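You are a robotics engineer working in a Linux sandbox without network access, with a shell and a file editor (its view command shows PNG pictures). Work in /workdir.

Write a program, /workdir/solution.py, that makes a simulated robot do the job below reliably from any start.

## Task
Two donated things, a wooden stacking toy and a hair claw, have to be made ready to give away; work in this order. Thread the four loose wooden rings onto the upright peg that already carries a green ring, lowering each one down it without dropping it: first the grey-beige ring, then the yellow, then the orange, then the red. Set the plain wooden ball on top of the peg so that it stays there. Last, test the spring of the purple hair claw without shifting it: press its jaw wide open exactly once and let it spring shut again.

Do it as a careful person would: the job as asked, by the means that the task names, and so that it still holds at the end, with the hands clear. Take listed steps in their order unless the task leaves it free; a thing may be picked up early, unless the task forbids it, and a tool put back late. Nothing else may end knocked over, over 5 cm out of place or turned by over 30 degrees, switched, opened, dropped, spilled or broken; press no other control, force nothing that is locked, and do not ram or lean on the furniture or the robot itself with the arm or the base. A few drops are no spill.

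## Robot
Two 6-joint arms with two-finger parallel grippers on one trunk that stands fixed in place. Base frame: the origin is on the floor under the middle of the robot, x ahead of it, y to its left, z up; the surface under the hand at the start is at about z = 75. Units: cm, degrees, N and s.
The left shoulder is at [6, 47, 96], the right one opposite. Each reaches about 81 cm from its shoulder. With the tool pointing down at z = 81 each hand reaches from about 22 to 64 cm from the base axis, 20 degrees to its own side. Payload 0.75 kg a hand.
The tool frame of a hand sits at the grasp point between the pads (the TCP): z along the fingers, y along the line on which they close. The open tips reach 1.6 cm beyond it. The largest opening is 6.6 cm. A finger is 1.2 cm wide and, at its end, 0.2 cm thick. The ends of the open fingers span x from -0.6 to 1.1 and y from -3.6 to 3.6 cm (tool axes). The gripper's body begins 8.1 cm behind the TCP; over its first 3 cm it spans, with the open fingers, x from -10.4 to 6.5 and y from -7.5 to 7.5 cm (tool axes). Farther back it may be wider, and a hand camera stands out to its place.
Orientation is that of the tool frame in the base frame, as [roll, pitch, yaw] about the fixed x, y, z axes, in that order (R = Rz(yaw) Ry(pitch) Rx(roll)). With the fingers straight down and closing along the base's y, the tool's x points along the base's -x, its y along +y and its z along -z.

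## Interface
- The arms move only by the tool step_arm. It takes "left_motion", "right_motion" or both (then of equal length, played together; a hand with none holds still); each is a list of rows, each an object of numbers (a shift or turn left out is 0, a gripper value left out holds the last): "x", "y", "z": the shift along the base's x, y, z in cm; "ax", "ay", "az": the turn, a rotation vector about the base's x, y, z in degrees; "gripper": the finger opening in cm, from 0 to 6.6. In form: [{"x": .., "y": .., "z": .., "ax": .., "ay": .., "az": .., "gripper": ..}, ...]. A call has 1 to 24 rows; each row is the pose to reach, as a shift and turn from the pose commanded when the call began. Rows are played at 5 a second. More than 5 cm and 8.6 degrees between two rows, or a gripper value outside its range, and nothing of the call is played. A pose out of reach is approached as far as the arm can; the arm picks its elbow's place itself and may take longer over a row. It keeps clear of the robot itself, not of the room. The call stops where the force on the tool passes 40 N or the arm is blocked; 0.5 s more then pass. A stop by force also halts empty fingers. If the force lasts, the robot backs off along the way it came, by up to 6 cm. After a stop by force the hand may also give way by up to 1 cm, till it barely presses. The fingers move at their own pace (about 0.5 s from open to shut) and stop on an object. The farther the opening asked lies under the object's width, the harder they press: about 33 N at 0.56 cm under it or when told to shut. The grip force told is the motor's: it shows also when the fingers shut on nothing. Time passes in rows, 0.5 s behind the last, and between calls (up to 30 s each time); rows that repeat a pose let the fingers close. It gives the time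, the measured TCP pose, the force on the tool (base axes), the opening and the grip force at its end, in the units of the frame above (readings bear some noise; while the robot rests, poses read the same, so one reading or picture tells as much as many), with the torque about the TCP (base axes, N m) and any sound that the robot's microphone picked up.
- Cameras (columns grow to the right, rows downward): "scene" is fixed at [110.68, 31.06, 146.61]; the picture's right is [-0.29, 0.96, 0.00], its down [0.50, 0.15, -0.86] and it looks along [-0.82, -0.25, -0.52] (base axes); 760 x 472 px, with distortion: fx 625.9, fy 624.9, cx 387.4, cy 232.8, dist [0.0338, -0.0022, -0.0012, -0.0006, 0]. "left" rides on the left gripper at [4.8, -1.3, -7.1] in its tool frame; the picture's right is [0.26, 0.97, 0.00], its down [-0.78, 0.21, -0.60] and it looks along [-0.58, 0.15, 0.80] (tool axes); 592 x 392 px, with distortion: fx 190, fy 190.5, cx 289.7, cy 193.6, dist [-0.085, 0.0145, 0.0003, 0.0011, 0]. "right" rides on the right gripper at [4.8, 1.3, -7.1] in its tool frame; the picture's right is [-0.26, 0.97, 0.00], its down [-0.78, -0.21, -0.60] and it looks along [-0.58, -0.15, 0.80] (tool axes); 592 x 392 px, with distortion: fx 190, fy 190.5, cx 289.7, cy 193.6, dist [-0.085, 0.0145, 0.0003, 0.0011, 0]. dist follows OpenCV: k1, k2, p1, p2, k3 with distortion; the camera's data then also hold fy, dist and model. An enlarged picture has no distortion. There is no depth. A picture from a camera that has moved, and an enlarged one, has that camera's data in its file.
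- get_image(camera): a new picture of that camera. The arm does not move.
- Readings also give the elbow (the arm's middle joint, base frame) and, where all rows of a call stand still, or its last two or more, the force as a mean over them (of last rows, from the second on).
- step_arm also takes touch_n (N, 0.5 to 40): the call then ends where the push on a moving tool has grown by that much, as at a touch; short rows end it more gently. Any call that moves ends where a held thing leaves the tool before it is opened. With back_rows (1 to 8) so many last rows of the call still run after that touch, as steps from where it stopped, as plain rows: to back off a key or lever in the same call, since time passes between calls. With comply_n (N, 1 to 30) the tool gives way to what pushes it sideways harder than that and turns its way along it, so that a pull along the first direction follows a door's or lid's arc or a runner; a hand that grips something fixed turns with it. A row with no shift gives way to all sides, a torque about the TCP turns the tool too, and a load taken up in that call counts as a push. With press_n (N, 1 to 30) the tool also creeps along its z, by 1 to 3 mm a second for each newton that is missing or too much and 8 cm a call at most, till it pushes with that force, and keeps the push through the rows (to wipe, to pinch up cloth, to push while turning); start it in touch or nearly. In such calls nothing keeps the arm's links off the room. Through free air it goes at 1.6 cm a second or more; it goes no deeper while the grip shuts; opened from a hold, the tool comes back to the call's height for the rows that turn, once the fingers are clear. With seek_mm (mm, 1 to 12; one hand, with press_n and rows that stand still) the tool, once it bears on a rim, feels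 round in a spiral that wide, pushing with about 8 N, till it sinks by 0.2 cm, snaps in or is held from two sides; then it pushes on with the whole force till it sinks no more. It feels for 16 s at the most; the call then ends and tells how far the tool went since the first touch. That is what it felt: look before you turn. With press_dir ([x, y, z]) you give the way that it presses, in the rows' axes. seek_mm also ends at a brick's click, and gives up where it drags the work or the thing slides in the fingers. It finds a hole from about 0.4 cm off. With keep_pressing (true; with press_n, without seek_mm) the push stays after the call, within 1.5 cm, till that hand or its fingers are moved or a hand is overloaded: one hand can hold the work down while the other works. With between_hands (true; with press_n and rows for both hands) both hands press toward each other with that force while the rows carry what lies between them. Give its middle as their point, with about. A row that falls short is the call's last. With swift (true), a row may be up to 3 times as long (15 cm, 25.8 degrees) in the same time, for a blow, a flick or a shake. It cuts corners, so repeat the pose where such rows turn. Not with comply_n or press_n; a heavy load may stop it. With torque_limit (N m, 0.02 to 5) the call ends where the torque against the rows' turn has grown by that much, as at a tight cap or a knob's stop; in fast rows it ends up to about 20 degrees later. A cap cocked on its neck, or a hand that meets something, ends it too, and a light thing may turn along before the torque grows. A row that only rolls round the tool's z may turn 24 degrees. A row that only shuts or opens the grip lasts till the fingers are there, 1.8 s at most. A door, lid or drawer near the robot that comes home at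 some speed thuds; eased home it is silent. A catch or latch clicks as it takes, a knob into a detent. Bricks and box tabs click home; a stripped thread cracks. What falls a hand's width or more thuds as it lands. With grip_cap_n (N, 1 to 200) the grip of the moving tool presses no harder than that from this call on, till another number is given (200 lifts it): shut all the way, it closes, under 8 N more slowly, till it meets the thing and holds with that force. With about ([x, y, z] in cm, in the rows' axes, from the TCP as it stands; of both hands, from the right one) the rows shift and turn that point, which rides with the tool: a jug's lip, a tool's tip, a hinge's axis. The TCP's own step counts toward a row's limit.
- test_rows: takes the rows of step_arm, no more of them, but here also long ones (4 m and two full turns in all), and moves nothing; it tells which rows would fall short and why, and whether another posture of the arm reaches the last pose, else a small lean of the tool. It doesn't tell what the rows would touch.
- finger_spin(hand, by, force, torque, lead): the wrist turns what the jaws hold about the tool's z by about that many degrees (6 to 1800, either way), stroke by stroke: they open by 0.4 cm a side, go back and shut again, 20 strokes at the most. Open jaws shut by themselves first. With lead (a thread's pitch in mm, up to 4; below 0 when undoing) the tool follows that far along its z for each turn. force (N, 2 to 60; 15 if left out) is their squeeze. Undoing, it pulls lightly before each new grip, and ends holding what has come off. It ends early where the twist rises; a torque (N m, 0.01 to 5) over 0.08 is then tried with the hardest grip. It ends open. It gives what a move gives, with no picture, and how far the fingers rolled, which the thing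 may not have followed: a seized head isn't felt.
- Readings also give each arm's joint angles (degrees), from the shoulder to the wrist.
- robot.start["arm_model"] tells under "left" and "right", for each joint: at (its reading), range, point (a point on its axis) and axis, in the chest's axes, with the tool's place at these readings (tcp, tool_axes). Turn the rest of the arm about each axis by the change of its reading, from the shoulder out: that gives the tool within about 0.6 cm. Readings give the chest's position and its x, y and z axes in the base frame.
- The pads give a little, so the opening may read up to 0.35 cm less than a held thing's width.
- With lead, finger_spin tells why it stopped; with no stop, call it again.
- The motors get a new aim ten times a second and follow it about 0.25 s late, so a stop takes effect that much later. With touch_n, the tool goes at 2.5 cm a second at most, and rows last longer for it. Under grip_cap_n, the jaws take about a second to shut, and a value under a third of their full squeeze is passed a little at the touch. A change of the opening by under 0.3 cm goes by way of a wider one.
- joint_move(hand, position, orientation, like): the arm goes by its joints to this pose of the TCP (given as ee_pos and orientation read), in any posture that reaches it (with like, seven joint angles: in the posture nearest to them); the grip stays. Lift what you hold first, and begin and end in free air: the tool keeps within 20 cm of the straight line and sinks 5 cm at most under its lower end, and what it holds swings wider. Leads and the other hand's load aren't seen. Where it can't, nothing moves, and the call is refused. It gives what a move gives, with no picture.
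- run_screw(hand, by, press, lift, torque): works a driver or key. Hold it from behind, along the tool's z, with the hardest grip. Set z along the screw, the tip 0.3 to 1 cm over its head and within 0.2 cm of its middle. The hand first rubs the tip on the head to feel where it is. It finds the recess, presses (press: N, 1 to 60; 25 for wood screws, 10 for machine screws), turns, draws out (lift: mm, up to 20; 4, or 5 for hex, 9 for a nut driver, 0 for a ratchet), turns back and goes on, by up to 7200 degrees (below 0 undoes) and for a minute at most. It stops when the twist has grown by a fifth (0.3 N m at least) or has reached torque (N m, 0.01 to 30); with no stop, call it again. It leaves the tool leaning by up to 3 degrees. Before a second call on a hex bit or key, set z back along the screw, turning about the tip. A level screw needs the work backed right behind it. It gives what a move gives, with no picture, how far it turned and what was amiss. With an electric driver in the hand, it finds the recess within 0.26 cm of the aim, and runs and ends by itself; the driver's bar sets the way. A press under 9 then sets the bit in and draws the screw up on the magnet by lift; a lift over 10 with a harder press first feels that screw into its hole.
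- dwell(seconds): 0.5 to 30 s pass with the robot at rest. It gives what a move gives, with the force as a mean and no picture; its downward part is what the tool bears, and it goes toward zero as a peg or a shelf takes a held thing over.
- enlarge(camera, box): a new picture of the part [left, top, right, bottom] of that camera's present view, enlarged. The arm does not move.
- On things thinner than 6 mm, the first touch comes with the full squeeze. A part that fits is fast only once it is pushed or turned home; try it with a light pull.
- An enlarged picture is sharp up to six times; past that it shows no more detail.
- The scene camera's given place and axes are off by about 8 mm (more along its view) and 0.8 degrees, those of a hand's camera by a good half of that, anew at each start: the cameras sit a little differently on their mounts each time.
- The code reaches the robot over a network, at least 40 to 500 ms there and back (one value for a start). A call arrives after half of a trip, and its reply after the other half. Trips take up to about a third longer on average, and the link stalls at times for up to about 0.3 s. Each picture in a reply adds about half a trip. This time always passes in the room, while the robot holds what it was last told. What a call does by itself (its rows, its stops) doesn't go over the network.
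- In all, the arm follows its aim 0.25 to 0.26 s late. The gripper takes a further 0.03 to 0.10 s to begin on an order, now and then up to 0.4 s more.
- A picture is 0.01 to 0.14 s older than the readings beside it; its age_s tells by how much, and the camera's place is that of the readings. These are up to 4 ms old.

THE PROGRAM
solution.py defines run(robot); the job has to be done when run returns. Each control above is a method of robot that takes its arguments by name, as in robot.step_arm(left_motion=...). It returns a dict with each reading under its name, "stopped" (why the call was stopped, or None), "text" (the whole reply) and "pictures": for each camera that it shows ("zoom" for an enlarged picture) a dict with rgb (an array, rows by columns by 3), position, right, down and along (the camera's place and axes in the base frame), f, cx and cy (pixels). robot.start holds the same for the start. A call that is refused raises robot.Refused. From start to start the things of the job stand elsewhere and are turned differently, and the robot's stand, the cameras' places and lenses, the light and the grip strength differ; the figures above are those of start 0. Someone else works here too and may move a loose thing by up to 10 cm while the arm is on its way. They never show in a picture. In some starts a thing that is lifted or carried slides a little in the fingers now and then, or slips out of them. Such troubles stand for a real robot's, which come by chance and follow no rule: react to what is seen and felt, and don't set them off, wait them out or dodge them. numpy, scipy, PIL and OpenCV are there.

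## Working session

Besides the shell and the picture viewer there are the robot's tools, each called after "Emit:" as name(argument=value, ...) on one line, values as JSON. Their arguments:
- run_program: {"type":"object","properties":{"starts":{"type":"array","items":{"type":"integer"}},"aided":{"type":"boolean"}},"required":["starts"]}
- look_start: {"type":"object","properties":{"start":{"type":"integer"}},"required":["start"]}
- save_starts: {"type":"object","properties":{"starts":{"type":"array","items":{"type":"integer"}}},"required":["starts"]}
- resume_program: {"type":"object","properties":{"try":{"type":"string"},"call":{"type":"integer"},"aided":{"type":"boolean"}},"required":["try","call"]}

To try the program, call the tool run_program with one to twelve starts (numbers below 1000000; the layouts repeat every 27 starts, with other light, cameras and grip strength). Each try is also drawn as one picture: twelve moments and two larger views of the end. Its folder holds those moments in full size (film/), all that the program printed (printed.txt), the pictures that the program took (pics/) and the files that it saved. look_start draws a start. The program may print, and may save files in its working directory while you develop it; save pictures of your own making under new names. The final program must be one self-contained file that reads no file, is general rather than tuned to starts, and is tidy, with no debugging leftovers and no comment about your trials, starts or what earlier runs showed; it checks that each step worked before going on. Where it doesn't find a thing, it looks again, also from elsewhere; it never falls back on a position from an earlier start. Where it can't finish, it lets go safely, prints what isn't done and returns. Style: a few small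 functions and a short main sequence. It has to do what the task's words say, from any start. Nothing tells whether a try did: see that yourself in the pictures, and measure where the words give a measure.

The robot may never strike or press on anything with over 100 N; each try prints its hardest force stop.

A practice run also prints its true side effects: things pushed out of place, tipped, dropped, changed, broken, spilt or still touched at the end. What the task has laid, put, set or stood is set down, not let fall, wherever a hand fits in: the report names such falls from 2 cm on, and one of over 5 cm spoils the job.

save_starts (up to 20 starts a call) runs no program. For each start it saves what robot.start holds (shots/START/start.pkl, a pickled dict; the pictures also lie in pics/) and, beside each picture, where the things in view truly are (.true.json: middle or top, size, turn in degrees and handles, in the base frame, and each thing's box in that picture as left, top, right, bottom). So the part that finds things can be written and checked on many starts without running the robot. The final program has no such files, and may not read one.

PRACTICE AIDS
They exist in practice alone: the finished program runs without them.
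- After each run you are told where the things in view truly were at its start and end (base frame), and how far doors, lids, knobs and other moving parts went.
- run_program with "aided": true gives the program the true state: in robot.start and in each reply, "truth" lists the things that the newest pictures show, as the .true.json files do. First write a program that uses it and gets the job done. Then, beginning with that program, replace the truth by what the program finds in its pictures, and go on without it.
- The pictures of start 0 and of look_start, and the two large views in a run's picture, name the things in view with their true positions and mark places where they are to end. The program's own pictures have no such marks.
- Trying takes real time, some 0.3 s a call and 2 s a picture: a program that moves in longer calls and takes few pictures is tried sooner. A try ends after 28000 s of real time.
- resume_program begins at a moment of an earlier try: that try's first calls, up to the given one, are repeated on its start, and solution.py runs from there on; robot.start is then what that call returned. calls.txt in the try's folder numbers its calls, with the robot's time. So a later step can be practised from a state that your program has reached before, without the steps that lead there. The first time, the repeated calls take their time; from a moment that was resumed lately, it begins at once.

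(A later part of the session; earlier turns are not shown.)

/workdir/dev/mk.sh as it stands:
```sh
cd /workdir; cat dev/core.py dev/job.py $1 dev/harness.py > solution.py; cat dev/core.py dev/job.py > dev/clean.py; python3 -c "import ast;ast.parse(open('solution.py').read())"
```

View /workdir/view/a.png

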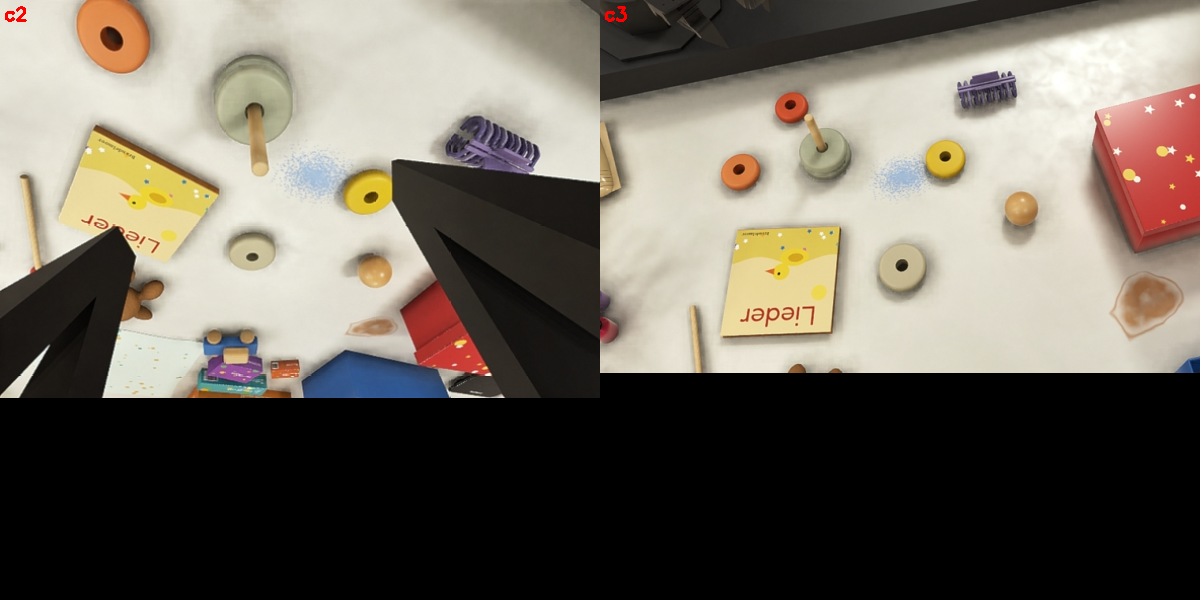

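```bash
cd /workdir && sh dev/mk.sh; wc dev/clean.py; awk 'length>120' dev/clean.py | wc -l; python3 -m pyflakes dev/clean.py 2>&1 | head; cat dev/clean.py
```

```text
 1005  5768 49397 dev/clean.py
0
python3.13: No module named pyflakes
"""Thread the rings and the ball onto the stacking peg, then test the hair claw's spring.

Things are found by fitting their outlines to pictures. The right hand does the work and is
guided by its own camera, which is calibrated on the fingertips and on the upright peg.
The left hand's camera checks that the ball's hole faces down. Lengths are in cm, angles in degrees.
"""
from collections import namedtuple
from contextlib import suppress
from itertools import cycle, product

import cv2
import numpy as np
from scipy.spatial.transform import Rotation

UP = np.array([0.0, 0.0, 1.0])
UP_IN_HAND = -np.array([np.sin(np.radians(20)), 0, np.cos(np.radians(20))])  # in the tool frame, at the easiest lean
TABLE_Z, CARRY_Z, OPEN = 75.0, 96.5, 6.6
RING_RADIUS = {"grey-beige": 3.2, "yellow": 2.9, "orange": 2.7, "red": 2.45}
RING_HEIGHT, HOLE_RADIUS, BALL_RADIUS, PEG_HEIGHT = 1.85, 0.85, 2.35, 12.6
# How far above the table each thing's origin lies: the peg's tip, the claw's hinge, the others' middle.
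HEIGHT = {"peg": PEG_HEIGHT, **dict.fromkeys(RING_RADIUS, RING_HEIGHT / 2), "ball": 2.2, "claw": 3.1}
# Lowest and highest hue, saturation and brightness, with the table as white.
COLOURS = {"grey-beige": [(28, 0.07, 0.35), (80, 0.38, 1.3)], "green": [(35, 0.04, 0.2), (120, 0.4, 0.98)],
           "yellow": [(40, 0.5, 0.35), (60, 1, 2)], "orange": [(17, 0.44, 0.35), (31, 1, 2)],
           "red": [(2, 0.36, 0.3), (17, 1, 2)], "wood": [(22, 0.2, 0.35), (46, 0.72, 2)],
           "ball": [(24.5, 0.26, 0.12), (43, 0.78, 2)], "purple": [(235, 0.1, 0.05), (320, 0.8, 1.2)],
           "black": [(0, 0, 0), (360, 1, 0.42)]}
GOOD_MATCH = 0.62
MOST_OFFERS = 2  # how often a thing is brought to the peg before it is set down and taken anew
LEANS, ANY_LEAN = range(5, 56, 5), range(-45, 56, 5)
LOOKOUTS = [(28, -29, 103), (42, -12, 102), (26, -16, 102), (46, -34, 102), (28, -44, 102)]

# A convex part of a shape. It may be a hole, have play, or go on beyond the height `cut` without an edge.
Part = namedtuple("Part", "points colour hollow loose cut", defaults=(False, False, -np.inf))


class Failed(Exception):
    """A step that could not be done."""


# ---------------------------------------------------------------- geometry

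def norm(vector):
    return float(np.linalg.norm(vector))


def unit(vector):
    return vector / np.linalg.norm(vector, axis=-1, keepdims=True)


def angle(a, b):
    return np.degrees(np.arctan2(norm(np.cross(a, b)), a @ b))


def turn(vector):
    return Rotation.from_rotvec(vector, degrees=True).as_matrix()


def hand_axes(toward, lean):
    """Fingers down, with their tips swung by `lean` toward a bearing; the camera looks that way."""
    return turn([0, 0, toward]) @ turn([0, -lean, 0]) @ np.diag([-1.0, 1.0, -1.0])


class Pose:
    def __init__(self, pos, axes=np.eye(3)):
        self.pos, self.axes = np.array(pos, float), axes

    def __call__(self, points):
        return np.asarray(points) @ self.axes.T + self.pos

    def __matmul__(self, other):
        return Pose(self(other.pos), self.axes @ other.axes)

    def __add__(self, shift):
        return Pose(self.pos + shift, self.axes)

    def inverse(self):
        return Pose(-self.pos @ self.axes, self.axes.T)

    def moved(self, step):
        """Shifted by step[:3] and turned on the spot by step[3:]."""
        return Pose(self.pos + step[:3], turn(step[3:]) @ self.axes)

    def step_to(self, other):
        return np.r_[other.pos - self.pos, Rotation.from_matrix(other.axes @ self.axes.T).as_rotvec(degrees=True)]


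def heading(pose):
    return np.degrees(np.arctan2(-pose.axes[0, 1], pose.axes[1, 1]))


def upright(pose):
    return Pose(pose.pos, turn([0, 0, heading(pose)]))


def is_tilted(pose):
    return angle(pose.axes[:, 2], UP) > 30


def overhead(pose):
    return pose + UP * max(0, CARRY_Z - pose.pos[2])


def poised(hand, height=None, behind=0):
    """The hand drawn up and back, to the carrying height if no other is given, with its camera still on the spot."""
    way = hand.axes @ UP_IN_HAND if hand.axes[2, 0] < 0 else UP
    return hand + way / way[2] * (height or CARRY_Z - hand.pos[2]) + turn([0, 0, heading(hand)]) @ [-behind, 0, 0]


# ---------------------------------------------------------------- shapes: lists of convex parts, the uppermost first

def lathe(radius, low, high, rounding):
    """Surface points of an upright cylinder with rounded edges."""
    around = np.linspace(0, 2 * np.pi, 96, endpoint=False)
    arc = np.linspace(0, np.pi / 2, 1 + int(12 * rounding ** 0.5))
    radii, rise = radius - rounding * (1 - np.cos(arc)), rounding * (1 - np.sin(arc))
    return np.concatenate([np.c_[r * np.cos(around), r * np.sin(around), np.full(96, z)]
                           for r, z in zip(np.r_[radii, radii], np.r_[low + rise, high - rise])])


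def ring_shape(name):
    half = RING_HEIGHT / 2
    return [Part(lathe(HOLE_RADIUS, half, half, 0), name, hollow=True),
            Part(lathe(RING_RADIUS[name], -half, half, 0.56), name)]


def seat(count):
    """The top of the stack, from the peg's tip, with so many rings above the green one."""
    return 1.8 + (1 + count) * RING_HEIGHT - PEG_HEIGHT


def peg_shape(stacked):
    """The peg, from its tip, with these things above the green ring. They have play on it."""
    discs = [(3.4, "green")] + [(RING_RADIUS[name], name) for name in stacked if name != "ball"]
    rings = [Part(lathe(radius, seat(i - 1), seat(i), 0.56), colour, loose=True)
             for i, (radius, colour) in enumerate(discs)]
    level = seat(len(discs) - 1)
    top = Part(lathe(0.6, level - 0.3, 0, 0.38), "wood")
    if "ball" in stacked:
        top = Part(BALL_SHAPE[0].points + (level + HEIGHT["ball"]) * UP, "wood")
    return [top, *rings[::-1], Part(lathe(3.6, -PEG_HEIGHT, seat(-1), 0.56), "green")]


def finger_shape(width, length):
    """The last `length` cm of both fingers, in the tool frame."""
    tip = np.array([[-0.1, -0.01, 1.6], [0.864, -0.01, 1.6], [0.864, 0.23, 1.6], [-0.1, 0.23, 1.6]])
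    flare = np.array([[-0.337, 0.089, -1], [0.209, 0.089, -1], [0.209, 0.412, -1], [-0.337, 0.412, -1]])
    finger = np.r_[tip, tip + length * flare] + [0, width / 2, 0]
    return [Part(finger * [1, side, 1], "black", cut=1.65 - length) for side in (1, -1)]


def claw_shape():
    """The shut claw as one lump, from the middle of its hinge, which runs along y."""
    bends = np.array([(1.57, 4.08, -0.5), (2.05, 4.08, -1.6), (1.56, 4.08, -2.66), (0.3, 4.08, -2.8)])
    rib = (bends[:, None] + lathe(0.27, -0.27, 0.27, 0.27)[::13]).reshape(-1, 3)
    quarter = np.r_[rib, [(0.52, 4.47, 0.22), (0.52, 4.47, -0.22), (1.25, 2, 1.17), (1.1, 2, 1.3)]]
    return [Part(np.concatenate([quarter * [x, y, 1] for x in (1, -1) for y in (1, -1)]), "purple")]


CLAW_SHAPE = claw_shape()
BALL_SHAPE = [Part(lathe(BALL_RADIUS, -BALL_RADIUS, BALL_RADIUS, BALL_RADIUS), "ball")]
# Balls (x, y, z, radius) that cover the open hand, in the tool frame.
HAND_BULK = np.array([(x, side * y, z, r) for side in (1, -1) for x, y, z, r in
                      [(0.4, 3.4, 1.2, 0.5), (0.3, 3.9, -0.5, 1), (0.2, 4.5, -2.5, 1.6), (0, 5.1, -4.5, 2.3),
                       (0, 5.1, -7, 2.2), (0, 5.5, -10, 2.8), (0, 2, -10, 3.3)]]
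                     + [(5.4, 1.4, -7.9, 1.7), (-7.5, 0, -12.5, 3.8), (0, 0, -15, 3.5)])


# ---------------------------------------------------------------- seeing

def table_colour(rgb):
    pixels = rgb[::3, ::3].reshape(-1, 3).astype(np.float32)
    pale = pixels[pixels.min(1) > np.maximum(0.62 * pixels.max(1), 55)]
    if len(pale) < 100:
        return np.float32([200, 200, 200])
    return np.median(pale[pale.sum(1) >= np.percentile(pale.sum(1), 30)], axis=0)


def sample(image, pixels):
    flat = pixels.reshape(len(pixels), -1, 2).astype(np.float32)
    values = cv2.remap(image, flat, None, cv2.INTER_LINEAR, borderMode=cv2.BORDER_REPLICATE)
    return values.reshape(pixels.shape[:-1] + image.shape[2:])


class View:
    """A picture, the pose of its camera and the parts that stand in the way."""

    def __init__(self, picture, pose, tint, in_front=()):
        self.pose = pose
        self.focal = np.array([picture["f"], picture.get("fy", picture["f"])])
        self.centre = np.array([picture["cx"], picture["cy"]])
        self.rgb = picture["rgb"]
        if "dist" in picture:
            lens = np.r_[np.c_[np.diag(self.focal), self.centre], [UP]]
            self.rgb = cv2.undistort(self.rgb, lens, np.array(picture["dist"], float))
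        white = tint * table_colour(self.rgb).sum() / tint.sum()
        balanced = cv2.GaussianBlur(self.rgb.astype(np.float32), (0, 0), 0.7) / white
        self.hsv = cv2.cvtColor(balanced, cv2.COLOR_RGB2HSV)
        self.lab = cv2.cvtColor(0.75 * balanced, cv2.COLOR_RGB2Lab) * np.float32([1, 1.5, 1.5])
        self.masks = {name: cv2.inRange(self.hsv, *np.array(limits, float)) / np.float32(255)
                      for name, limits in COLOURS.items()}
        self.hidden = np.ones(self.rgb.shape[:2], np.uint8)
        self.hidden[4:-4, 4:-4] = 0
        for points in in_front:
            self.cover(self.hidden, points)
        self.fill_claw()

    def fill_claw(self):
        """Paint over the gaps between the claw's teeth, so that it has one plain outline."""
        mask = cv2.medianBlur(np.uint8(self.masks["purple"]) & (1 - self.hidden), 3)
        mask = cv2.morphologyEx(mask, cv2.MORPH_CLOSE, np.ones((3, 3)))
        for patch in cv2.findContours(mask, cv2.RETR_EXTERNAL, cv2.CHAIN_APPROX_SIMPLE)[0]:
            if cv2.contourArea(patch) > 250:
                cv2.fillConvexPoly(self.masks["purple"], cv2.convexHull(patch), 1)
                cv2.fillConvexPoly(self.lab, cv2.convexHull(patch), (30, 40, -40))

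    def project(self, points):
        local = self.pose.inverse()(points)
        return local[..., :2] / np.maximum(local[..., 2:], 0.5) * self.focal + self.centre

    def scale(self, place):
        """Pixels to the centimetre at this place."""
        return self.focal[0] / norm(place - self.pose.pos)

    def cover(self, mask, points):
        hull = cv2.convexHull(np.round(self.project(points)).astype(np.int32))
        cv2.fillConvexPoly(mask, hull, 1)
        cv2.polylines(mask, [hull], True, 1, 4)

    def outline(self, shape, pose):
        """Points along the shape's outline: place, outward normal in the picture, part, whether in sight."""
        covered, found = np.zeros_like(self.hidden), []
        for index, part in enumerate(shape):
            points = pose(part.points)
            hull = cv2.convexHull(self.project(points).astype(np.float32), returnPoints=False)[:, 0]
            corners = points[np.r_[hull, hull[0]]]
            sides = np.diff(self.project(corners), axis=0) + 1e-9
            run = np.r_[0, np.cumsum(np.hypot(*sides.T))]
            stops = np.linspace(0, run[-1], int(np.clip(run[-1] / 4, 20, 100)), endpoint=False)
            places = np.stack([np.interp(stops, run, column) for column in corners.T], axis=1)
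            normals = unit(sides[np.searchsorted(run, stops, "right") - 1, ::-1]) * [1, -1]
            free = (sample(covered, self.project(places)) == 0) & (pose.inverse()(places)[:, 2] > part.cut)
            found.append((places[free], normals[free] * (-1 if part.hollow else 1), np.full(free.sum(), index)))
            if not part.hollow:
                self.cover(covered, points)
        places, normals, parts = (np.concatenate(column) for column in zip(*found))
        return places, normals, parts, sample(self.hidden, self.project(places)) == 0

    def likeness(self, shape, pose, steps, margin, unseen=0.25):
        """For each step from the pose: how well the right colour ends within `margin` of the outline."""
        places, normals, parts, _ = self.outline(shape, pose)
        moved = (places - pose.pos) @ turn(steps[:, 3:]).transpose(0, 2, 1) + (pose.pos + steps[:, :3])[:, None]
        pixels = self.project(moved)
        across = normals * max(1.5, margin * self.scale(places.mean(0)))
        contrast = np.linalg.norm(sample(self.lab, pixels - across) - sample(self.lab, pixels + across), axis=2)
        score = np.minimum(contrast / 14, 1)
        for index in np.unique(parts):
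            score[:, parts == index] *= sample(self.masks[shape[index].colour], (pixels - across)[:, parts == index])
        return np.nanmean(np.where(sample(self.hidden, pixels), unseen, score), axis=1)

    def search(self, shape, pose, spread):
        """The likeliest pose within about `spread` of this one, by ever narrower sampling."""
        random, covariance = np.random.default_rng(0), np.diag(spread ** 2)
        for margin in (0.5, 0.45, 0.35, 0.25, 0.18, 0.12, 0.08):
            steps = random.multivariate_normal(np.zeros(6), covariance, 1200)
            steps[:200] *= 0.3
            best = steps[np.argsort(-self.likeness(shape, pose, steps, margin))[:30]]
            pose, covariance = pose.moved(best[0]), np.cov(best.T) + np.diag((0.03 * spread) ** 2)
        return pose

    def edges(self, pixels, normals, colours, reach):
        """How far along each normal the colour ends at a clear edge, and whether there is one."""
        offsets = np.arange(-reach - 1.5, reach + 1.6, 0.5)
        lines = pixels[:, None] + offsets[:, None] * normals[:, None]
        along = (normals[:, ::-1] * [1, -1])[:, None]
        profile = sum(sample(self.lab, lines + shift * along) for shift in (-1, 0, 1)) / 3
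        slope = np.linalg.norm(profile[:, 4:] - profile[:, :-4], axis=2)
        before, here, after, offsets = slope[:, :-2], slope[:, 1:-1], slope[:, 2:], offsets[3:-3]
        peaks = here * (here >= before) * (here >= after) * np.exp(-0.5 * (offsets / reach) ** 2)
        for colour in set(colours):
            peaks[colours == colour] *= 0.4 + 0.6 * sample(self.masks[colour], lines[colours == colour, :-6])
        exact = offsets + 0.25 * (after - before) / np.maximum(2 * here - before - after, 1e-6)
        chosen = np.arange(len(pixels)), peaks.argmax(1)
        return exact[chosen], here[chosen] * (peaks[chosen] > 0) > 1.5

    def refine(self, shape, pose, expected, spread):
        """Lay the outline on the picture's edges. Gives the pose and the share of the outline that agrees."""
        colours = np.array([part.colour for part in shape])
        plays = np.zeros((len(shape), 2))  # how far each part lies off the shape's axis
        prior = np.r_[spread, np.repeat([0.06 if part.loose else 1e-4 for part in shape], 2)] ** -2
        for reach in np.geomspace(max(5, 0.2 * self.scale(pose.pos)), 2, 7).clip(2.5):
            shifted = [part._replace(points=part.points + [*play, 0]) for part, play in zip(shape, plays)]
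            places, normals, parts, seen = self.outline(shifted, pose)
            if seen.sum() < np.clip(0.3 * len(seen), 12, 40):
                return pose, 0.0
< truncated lines 300-692 >
..., 0.9, 0.4, 0.4, 0.4])
        shape, nominal = finger_shape(OPEN, 2), Pose([0, 0, 0])
        for place in LOOKOUTS:
            arm.hover(place)
            view = View(arm.picture(arm.pose([(0, -8, 1), (0, 8, 1)])), arm.mount, arm.tint)
            guesses = [view.search(shape, nominal, scope * spread) for scope in (0.5, 0.8, 1.1, 1.4)]
            pose, share = max((view.refine(shape, guess, nominal, spread) for guess in guesses), key=lambda fit: fit[1])
            if share > 0.83:
                arm.mount = pose.inverse() @ arm.mount
                return
        raise Failed("cannot make out the fingertips")

    def calibrate_skew(self):
        """Find how the hand is truly turned, from the upright peg seen at both ends of a sideways move."""
        arm, table, middle, seen = self.arm, self.table, self.arm.pose, []
        for side, shift in ((-5, 2), (5, 1)):
            arm.move(middle + side * middle.axes[:, 1])
            seen.append((arm.pose.pos, table.see("peg", shift)))
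        (here, first), (there, second) = seen
        apparent = (first.pos - here) - (second.pos - there)
        axis = unit(first.axes[:, 2] + second.axes[:, 2])
        fix, _ = Rotation.align_vectors([UP, unit(there - here)], [axis, unit(apparent)], [5, 1])
        if norm(fix.apply(apparent) - (there - here)) > 1.5 or fix.magnitude() > np.radians(14):
            raise Failed("two views of the peg disagree")
        arm.skew = fix.as_matrix() @ arm.skew
        table.places["peg"] = peg = Pose(there + fix.apply(second.pos - there))
        from_afar = table.scene().fit(table.shape("peg"), peg, [2, 2, 0.1])
        if from_afar:
            table.offset += peg.pos - from_afar.pos
            table.places = {"peg": peg}

    def straddle(self, name, choices, hand_at, behind=0, leeway=0.12):
        """Bring the open fingers round a thing: down to `behind` it, then forward, looking all the way.

        `choices` gives the possible axes of the hand for the thing's pose, `hand_at` the hand's pose for both.
        """
        arm, table = self.arm, self.table

        def path(pose, axes):
            goal = hand_at(pose, axes)
            return [poised(goal), *(poised(goal, height, behind) for height in (6, 2.4, 0.4)), goal]

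        for _ in range(3):
            pose = table.locate(name)
            weight = 3 if is_tilted(pose) else 1
            start, *_, goal = table.easiest(name, [path(pose, axes) for axes in choices(pose)],
                                            lambda axes: weight * angle(axes @ UP_IN_HAND, pose.axes[:, 2]))
            arm.travel(start)
            if not table.survey(table.scene()):
                break
        table.tried.append(goal)
        stages = (2, 0.5, 2), (0.6, 0.2, 1.5), (0.3, 0.25, 0.5), (0.3, leeway, 0.5)
        for stage, (shift, within, pace) in enumerate(stages, 1):
            arm.settle(path(table.see(name, shift), goal.axes)[stage], within, pace)
        if norm(hand_at(table.see(name, 0.3), goal.axes).pos - arm.pose.pos) > leeway + 0.28:
            raise Failed(f"the {label(name)} is not between the fingers")

    def all_round(self, pose, leans=LEANS):
        """The hand's possible axes at a round thing. To right a tilted one, it may lean either way."""
        leans = ANY_LEAN if is_tilted(pose) else leans
        return [hand_axes(self.arm.bearing(pose.pos) + twist, lean) for twist in range(-150, 151, 10) for lean in leans]

    def pick(self, name):
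        arm, table = self.arm, self.table

        def grasp(pose, axes):
            depth = 0.6 if name == "ball" else 1.6 + (0.7 + 0.414 * axes[2, 0]) / axes[2, 2]
            return Pose(pose.pos - axes @ [0.45, 0, depth], axes)

        barely_fits = OPEN - 2 * RING_RADIUS.get(name, BALL_RADIUS) < 0.5
        self.straddle(name, self.all_round, grasp, 2 if barely_fits else 0, 0.22 if name == "ball" else 0.12)
        pose = table.places.pop(name)
        table.in_hand, self.sources[name], self.offers = name, Pose(pose.pos - HEIGHT[name] * UP), 0
        arm.grip(0, rows=6)
        self.held = arm.pose.inverse() @ pose
        self.held.pos[1] = 0
        self.check_grip()
        arm.move(poised(arm.pose), 1.5)
        self.check_grip()

    def holds(self):
        name = self.table.in_hand
        return name and -0.8 < self.arm.width - 2 * RING_RADIUS.get(name, BALL_RADIUS) < 0.1

    def check_grip(self):
        if not self.holds():
            raise Failed(f"the {label(self.table.in_hand)} is not in the hand")

    def let_go(self):
        self.table.in_hand = None
        if self.arm.width < OPEN - 0.05:
            self.arm.grip(OPEN)
        self.arm.rise()

    def put_back(self):
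        """Set the thing in the hand down as level as the arm can, at a spot from which something was taken."""
        arm, table, name = self.arm, self.table, self.table.in_hand
        points = self.held(table.shape(name)[-1].points)

        def tilt(axes):
            return angle(axes @ self.held.axes[:, 2], UP)

        def path(spot, axes):
            goal = Pose(spot.pos - [*(axes @ self.held.pos)[:2], min(points @ axes[2]) - 0.3], axes)
            regrasp = Pose(goal.pos, turn(180 * UP) @ axes @ turn(180 * UP)) if tilt(axes) > 20 else goal
            return [poised(goal), regrasp, goal]

        paths = [path(spot, axes) for spot in self.sources.values() for axes in self.all_round(spot, ANY_LEAN)]
        start, _, goal = table.easiest(name, paths, lambda axes: 3 * tilt(axes))
        arm.travel(start)
        arm.move(poised(goal, 2.5), 1.5)
        arm.move(goal, 0.5)
        arm.touch_down()
        table.places[name], table.tried = arm.pose @ self.held, []
        self.let_go()

    def find_hole(self):
        """Turn the ball in the hand before both hands' cameras until its hole shows. Gives its axes in the hand."""
        arm, left, place = self.arm, self.left, np.array([36, -16, 110])
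        toward = left.bearing(place)
        for twist, lean, onlooker in ((0, -15, left), (90, 0, arm), (90, 0, left), (180, -30, left), (270, 0, left)):
            arm.travel(Pose(place, hand_axes(toward + twist, lean)))
            left.travel(Pose(place, hand_axes(toward, 85)) @ Pose([10, -2, -12]))
            expected = arm.pose @ self.held
            view = onlooker.look(extent(BALL_SHAPE, expected, 4))
            axes = view.hole_axes(view.match(BALL_SHAPE, expected, 2 if onlooker is left else 0.4)[0].pos)
            if axes is not None:
                return arm.pose.axes.T @ axes
        return turn([90, 0, 0])  # under a finger

    def check_hole(self):
        """Make sure that the ball was taken up from its hole. If it had rolled, it needs a new grip."""
        try:
            axes = self.find_hole()
        finally:
            self.park_left()
        if angle(axes[:, 2], self.held.axes[:, 2]) > 30:
            self.held.axes, self.offers = axes, MOST_OFFERS
            raise Failed("the ball's hole did not face down")

    def lean(self):
        """The hand's lean that holds the thing level."""
        up = self.held.axes[:, 2]
        return np.degrees(np.arctan2(-up[0], -up[2]))

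    def over_peg(self, toward, gap, ahead=0):
        """The hand's pose that holds the thing level, its underside `gap` above the peg's tip and `ahead` beyond."""
        name, peg, roll = self.table.in_hand, self.table.places["peg"], np.degrees(np.arcsin(self.held.axes[1, 2]))
        if not -10 < self.lean() < 62 or abs(roll) > 20:
            raise Failed(f"the {label(name)} sits askew in the hand")
        axes = turn([0, 0, toward]) @ turn([roll, 0, 0]) @ hand_axes(0, self.lean())
        place = peg(min(gap, 0) * UP) + turn([0, 0, toward]) @ [ahead - 0.1, 0, max(gap, 0)]
        return Pose(place - axes @ self.held(-HEIGHT[name] * UP), axes)

    def path_to_peg(self, toward):
        """The hand's poses for a far and a near look at the peg, then with the thing over its tip and on the stack."""
        extra, near = self.lean() - 25, 2 if self.table.in_hand == "ball" else 3
        stops = (6, -0.33 * extra), (2, near - 0.08 * extra), (0.6, 0), (seat(len(self.table.stacked)), 0)
        return [self.over_peg(toward, gap, ahead) for gap, ahead in stops]

    def heading_at_peg(self):
        """The straightest heading at which the arm can take the thing all the way down the peg."""
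        bearing = self.arm.bearing(self.table.locate("peg").pos)
        for twist in sorted(range(-90, 91, 10), key=abs):
            path = self.path_to_peg(bearing + twist)
            if max(map(self.arm.strain, path)) < np.inf and not self.arm.meets_body(path, 0.5):
                return bearing + twist
        raise Failed("the peg is out of reach")

    def look_past_load(self, margin):
        """Measure the thing in the hand, which may have slid. Gives a view of the peg beyond it."""
        arm, table = self.arm, self.table
        self.check_grip()
        shape, expected = table.shape(table.in_hand), arm.pose @ self.held
        view = arm.look(np.r_[extent(shape, expected, 1.5), extent(table.shape("peg"), table.places["peg"], margin)])
        pose, score = view.match(shape, expected, 0.3)
        if score < 0.9:
            slid, better = view.match(shape, expected, 0.7, tilt=14)
            if better > score + 0.07:
                pose, score = slid, better
        if score < 0.7:
            raise Failed(f"cannot make out the {label(table.in_hand)} in the hand")
        self.held = arm.pose.inverse() @ pose
        view.cover(view.hidden, pose(shape[-1].points))
        return view

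    def align(self, toward):
        """Bring the hole of the thing in the hand just above the tip of the peg."""
        self.arm.travel(self.path_to_peg(toward)[0])
        for stage, shift, within in ((1, 1.2, 0.3), (2, 0.3, 0.07)):
            self.table.see("peg", shift, self.look_past_load(0.5 + shift))
            self.arm.settle(self.path_to_peg(toward)[stage], within)
        self.follow_peg()
        self.arm.settle(self.path_to_peg(toward)[2], 0.13)

    def follow_peg(self):
        """Measure the peg again from close by, where most of it may be hidden."""
        table = self.table
        peg = self.look_past_load(0.8).fit(table.shape("peg"), table.places["peg"], 0.2)
        if not peg and table.survey(table.scene(), ["peg"]):
            raise Failed("the peg was moved")
        return peg or table.places["peg"]

    def lower(self, toward):
        """Put the thing over the peg's tip and guide it down to just above the stack."""
        arm, table, name = self.arm, self.table, self.table.in_hand

        def sink(gap):
            for leeway in (0.85, 0.6):
                goal = self.over_peg(toward, gap)
                arm.move(goal, 0.5)
                short = arm.pose.pos[2] - goal.pos[2]
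                if short > leeway:
                    raise Failed(f"the {label(name)} does not go down the peg")
                if short < 0.4:
                    return

        rest = seat(len(table.stacked)) + 0.25
        for gap in np.linspace(-1, rest, int((-1 - rest) / 2.8) + 2):
            sink(gap)
            table.places["peg"] = peg = self.follow_peg()
            if norm((arm.pose @ self.held)(-HEIGHT[name] * UP) - peg(gap * UP)) > 0.9:
                raise Failed(f"the {label(name)} has not gone over the peg")

    def is_seated(self, name, trust=0):
        """Look whether the stack is better matched with this thing on top than without, give or take `trust`."""
        arm, table = self.arm, self.table
        self.face_peg(4, 8, 18)
        peg, shapes = upright(table.places["peg"]), (table.shape("peg"), peg_shape(table.stacked + [name]))
        view = arm.look(extent(shapes[1], peg, 2))
        matches = [view.match(shape, peg, 1) for shape in shapes]
        if max(score for _, score in matches) < GOOD_MATCH:
            del table.places["peg"]
            raise Failed("the peg is not where it was")
        without, with_it = (score - angle(pose.axes[:, 2], UP) / 50 for pose, score in matches)
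        if with_it + trust > without:
            table.places["peg"] = matches[1][0]
            table.stacked.append(name)
        return name in table.stacked

    def stack(self, name):
        """Put a thing on the peg, going on from wherever an earlier attempt left it."""
        if self.holds() and self.offers >= MOST_OFFERS:
            self.put_back()
        if not self.holds():
            self.let_go()
            if name in self.sources and self.is_seated(name):
                return
            self.pick(name)
        self.offers += 1
        if name == "ball":
            self.check_hole()
        toward = self.heading_at_peg()
        self.align(toward)
        self.lower(toward)
        self.let_go()
        if not self.is_seated(name, 0.05):
            raise Failed(f"the {label(name)} is not on the peg")

    def straddle_claw(self):
        """Put the fingertips on either side of the claw's wings, just above the hinge."""
        def choices(claw):
            return [hand_axes(heading(claw) + side, lean) for side in (90, -90) for lean in LEANS]

        def pinch(claw, axes):
            axes = turn([0, 0, (heading(claw) - heading(Pose(claw.pos, axes))) % 180 - 90]) @ axes
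            return Pose(claw.pos + (0.55 - 0.46 * axes[2, 0]) * UP - axes @ [0.4, 0, 1.6], axes)

        self.let_go()
        self.straddle("claw", choices, pinch)
        self.arm.grip(3.6)

    def test_claw(self):
        """Squeeze the wings together once, and let them go. The squeeze is never repeated."""
        arm, table = self.arm, self.table
        persist(self.straddle_claw)
        before = table.places["claw"]
        arm.grip(0)
        squeezed = arm.width
        arm.grip(OPEN, rows=9)
        after = table.see("claw", 0.6)
        self.let_go()
        if not 0.6 < squeezed < 1.3:
            raise Failed("the claw's jaw was not held wide open")
        if norm(after.pos - before.pos) > 1:
            raise Failed("the claw has shifted")

    def withdraw(self):
        """Leave nothing in the hand, and the hand clear of the table."""
        if self.holds():
            self.put_back()
        self.let_go()


def persist(step, *arguments):
    """Do a step, and take it up again where it goes wrong."""
    for left in range(11, -1, -1):
        try:
            return step(*arguments)
        except Failed as trouble:
            if not left:
                raise
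            print(f"Trying again: {trouble}.")


def run(robot):
    job = Job(robot)
    order = [*RING_RADIUS, "ball"]
    try:
        persist(job.prepare)
        for name in order:
            persist(job.stack, name)
        job.test_claw()
    except Failed as trouble:
        left = [f"putting the {label(name)} on the peg" for name in order if name not in job.table.stacked]
        print(f"Not done: {', '.join(left + ['testing the claw'])} ({trouble}).")
        with suppress(Failed):
            persist(job.withdraw)
```

```bash
cd /workdir && cat dev/t_mount.py
```

```text
import pickle,json,sys,cv2,numpy as np,glob
sys.path.insert(0,'dev')
import clean as C
from multiprocessing import Pool
cv2.setNumThreads(1)
np.set_printoptions(precision=2,suppress=True,linewidth=200)
class R:
    def enlarge(s,camera,box):
        p=s.pic; K=np.array([[p['f'],0,p['cx']],[0,p['fy'],p['cy']],[0,0,1]]); h,w=p['rgb'].shape[:2]
        z=min(w/(box[2]-box[0]),h/(box[3]-box[1])); c=np.array([box[0]+box[2],box[1]+box[3]])/2
        f=p['f']*z; cx,cy=(np.array([p['cx'],p['cy']])-c)*z+[w/2,h/2]
        m=cv2.initUndistortRectifyMap(K,np.array(p['dist'],float),None,np.array([[f,0,cx],[0,f,cy],[0,0,1]]),(w,h),cv2.CV_32FC1)
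        s.last=cv2.remap(p['rgb'],*m,cv2.INTER_CUBIC); s.ims.append(s.last)
        return {'pictures':{'zoom':dict(rgb=s.last,f=f,cx=cx,cy=cy)}}
SH=[]; o=C.View.refine
def rf(s,*a): r=o(s,*a); SH.append(round(r[1],2)); return r
C.View.refine=rf
def job(f):
    r=R(); r.start=pickle.load(open('shots/1019/start.pkl','rb')); r.ims=[]
    r.pic=json.load(open(f[:-3]+'json')); r.pic['rgb']=cv2.imread(f)[...,::-1].copy()
    r.start['pictures']['right'].update({k:r.pic[k] for k in('f','cx','cy','rgb')})
    def cal(m=None):
        j=C.Job(r); SH.clear()
        if m: j.arm.mount=C.Pose(m.pos,j.arm.mount.axes)
        j.arm.hover=lambda p:None
        try: j.calibrate_mount(); ok=True
        except C.Failed: ok=False
        return ok,j.arm.mount,list(SH)
    ok,m0,sh=cal(); line=f'{f[5:18]} {f[-13:]} {ok} {sh} {m0.pos}'; rg=np.random.default_rng(len(f)+int(r.pic['rgb'].sum()))
    if '1019' in f: cv2.imwrite('view/b.png',r.ims[0][...,::-1])
    for d in ([0,0,2.6],[0,0,-2.6],rg.normal(0,[.9,.9,1.2]),rg.normal(0,[.9,.9,1.2])):
        ok,m,sh=cal(m0+m0.axes@d); e=C.norm(m.inverse()([.4,0,1.6])-m0.inverse()([.4,0,1.6]))
        if not ok or e>.04 or len(sh)>2: line+=f'\n      {np.array(d)} {ok} {sh} {e:.2f}'
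    return line
fs=sorted(glob.glob('runs/04[02]*/pics/*_right.png'))
for l in Pool(2).map(job,fs): print(l)
```

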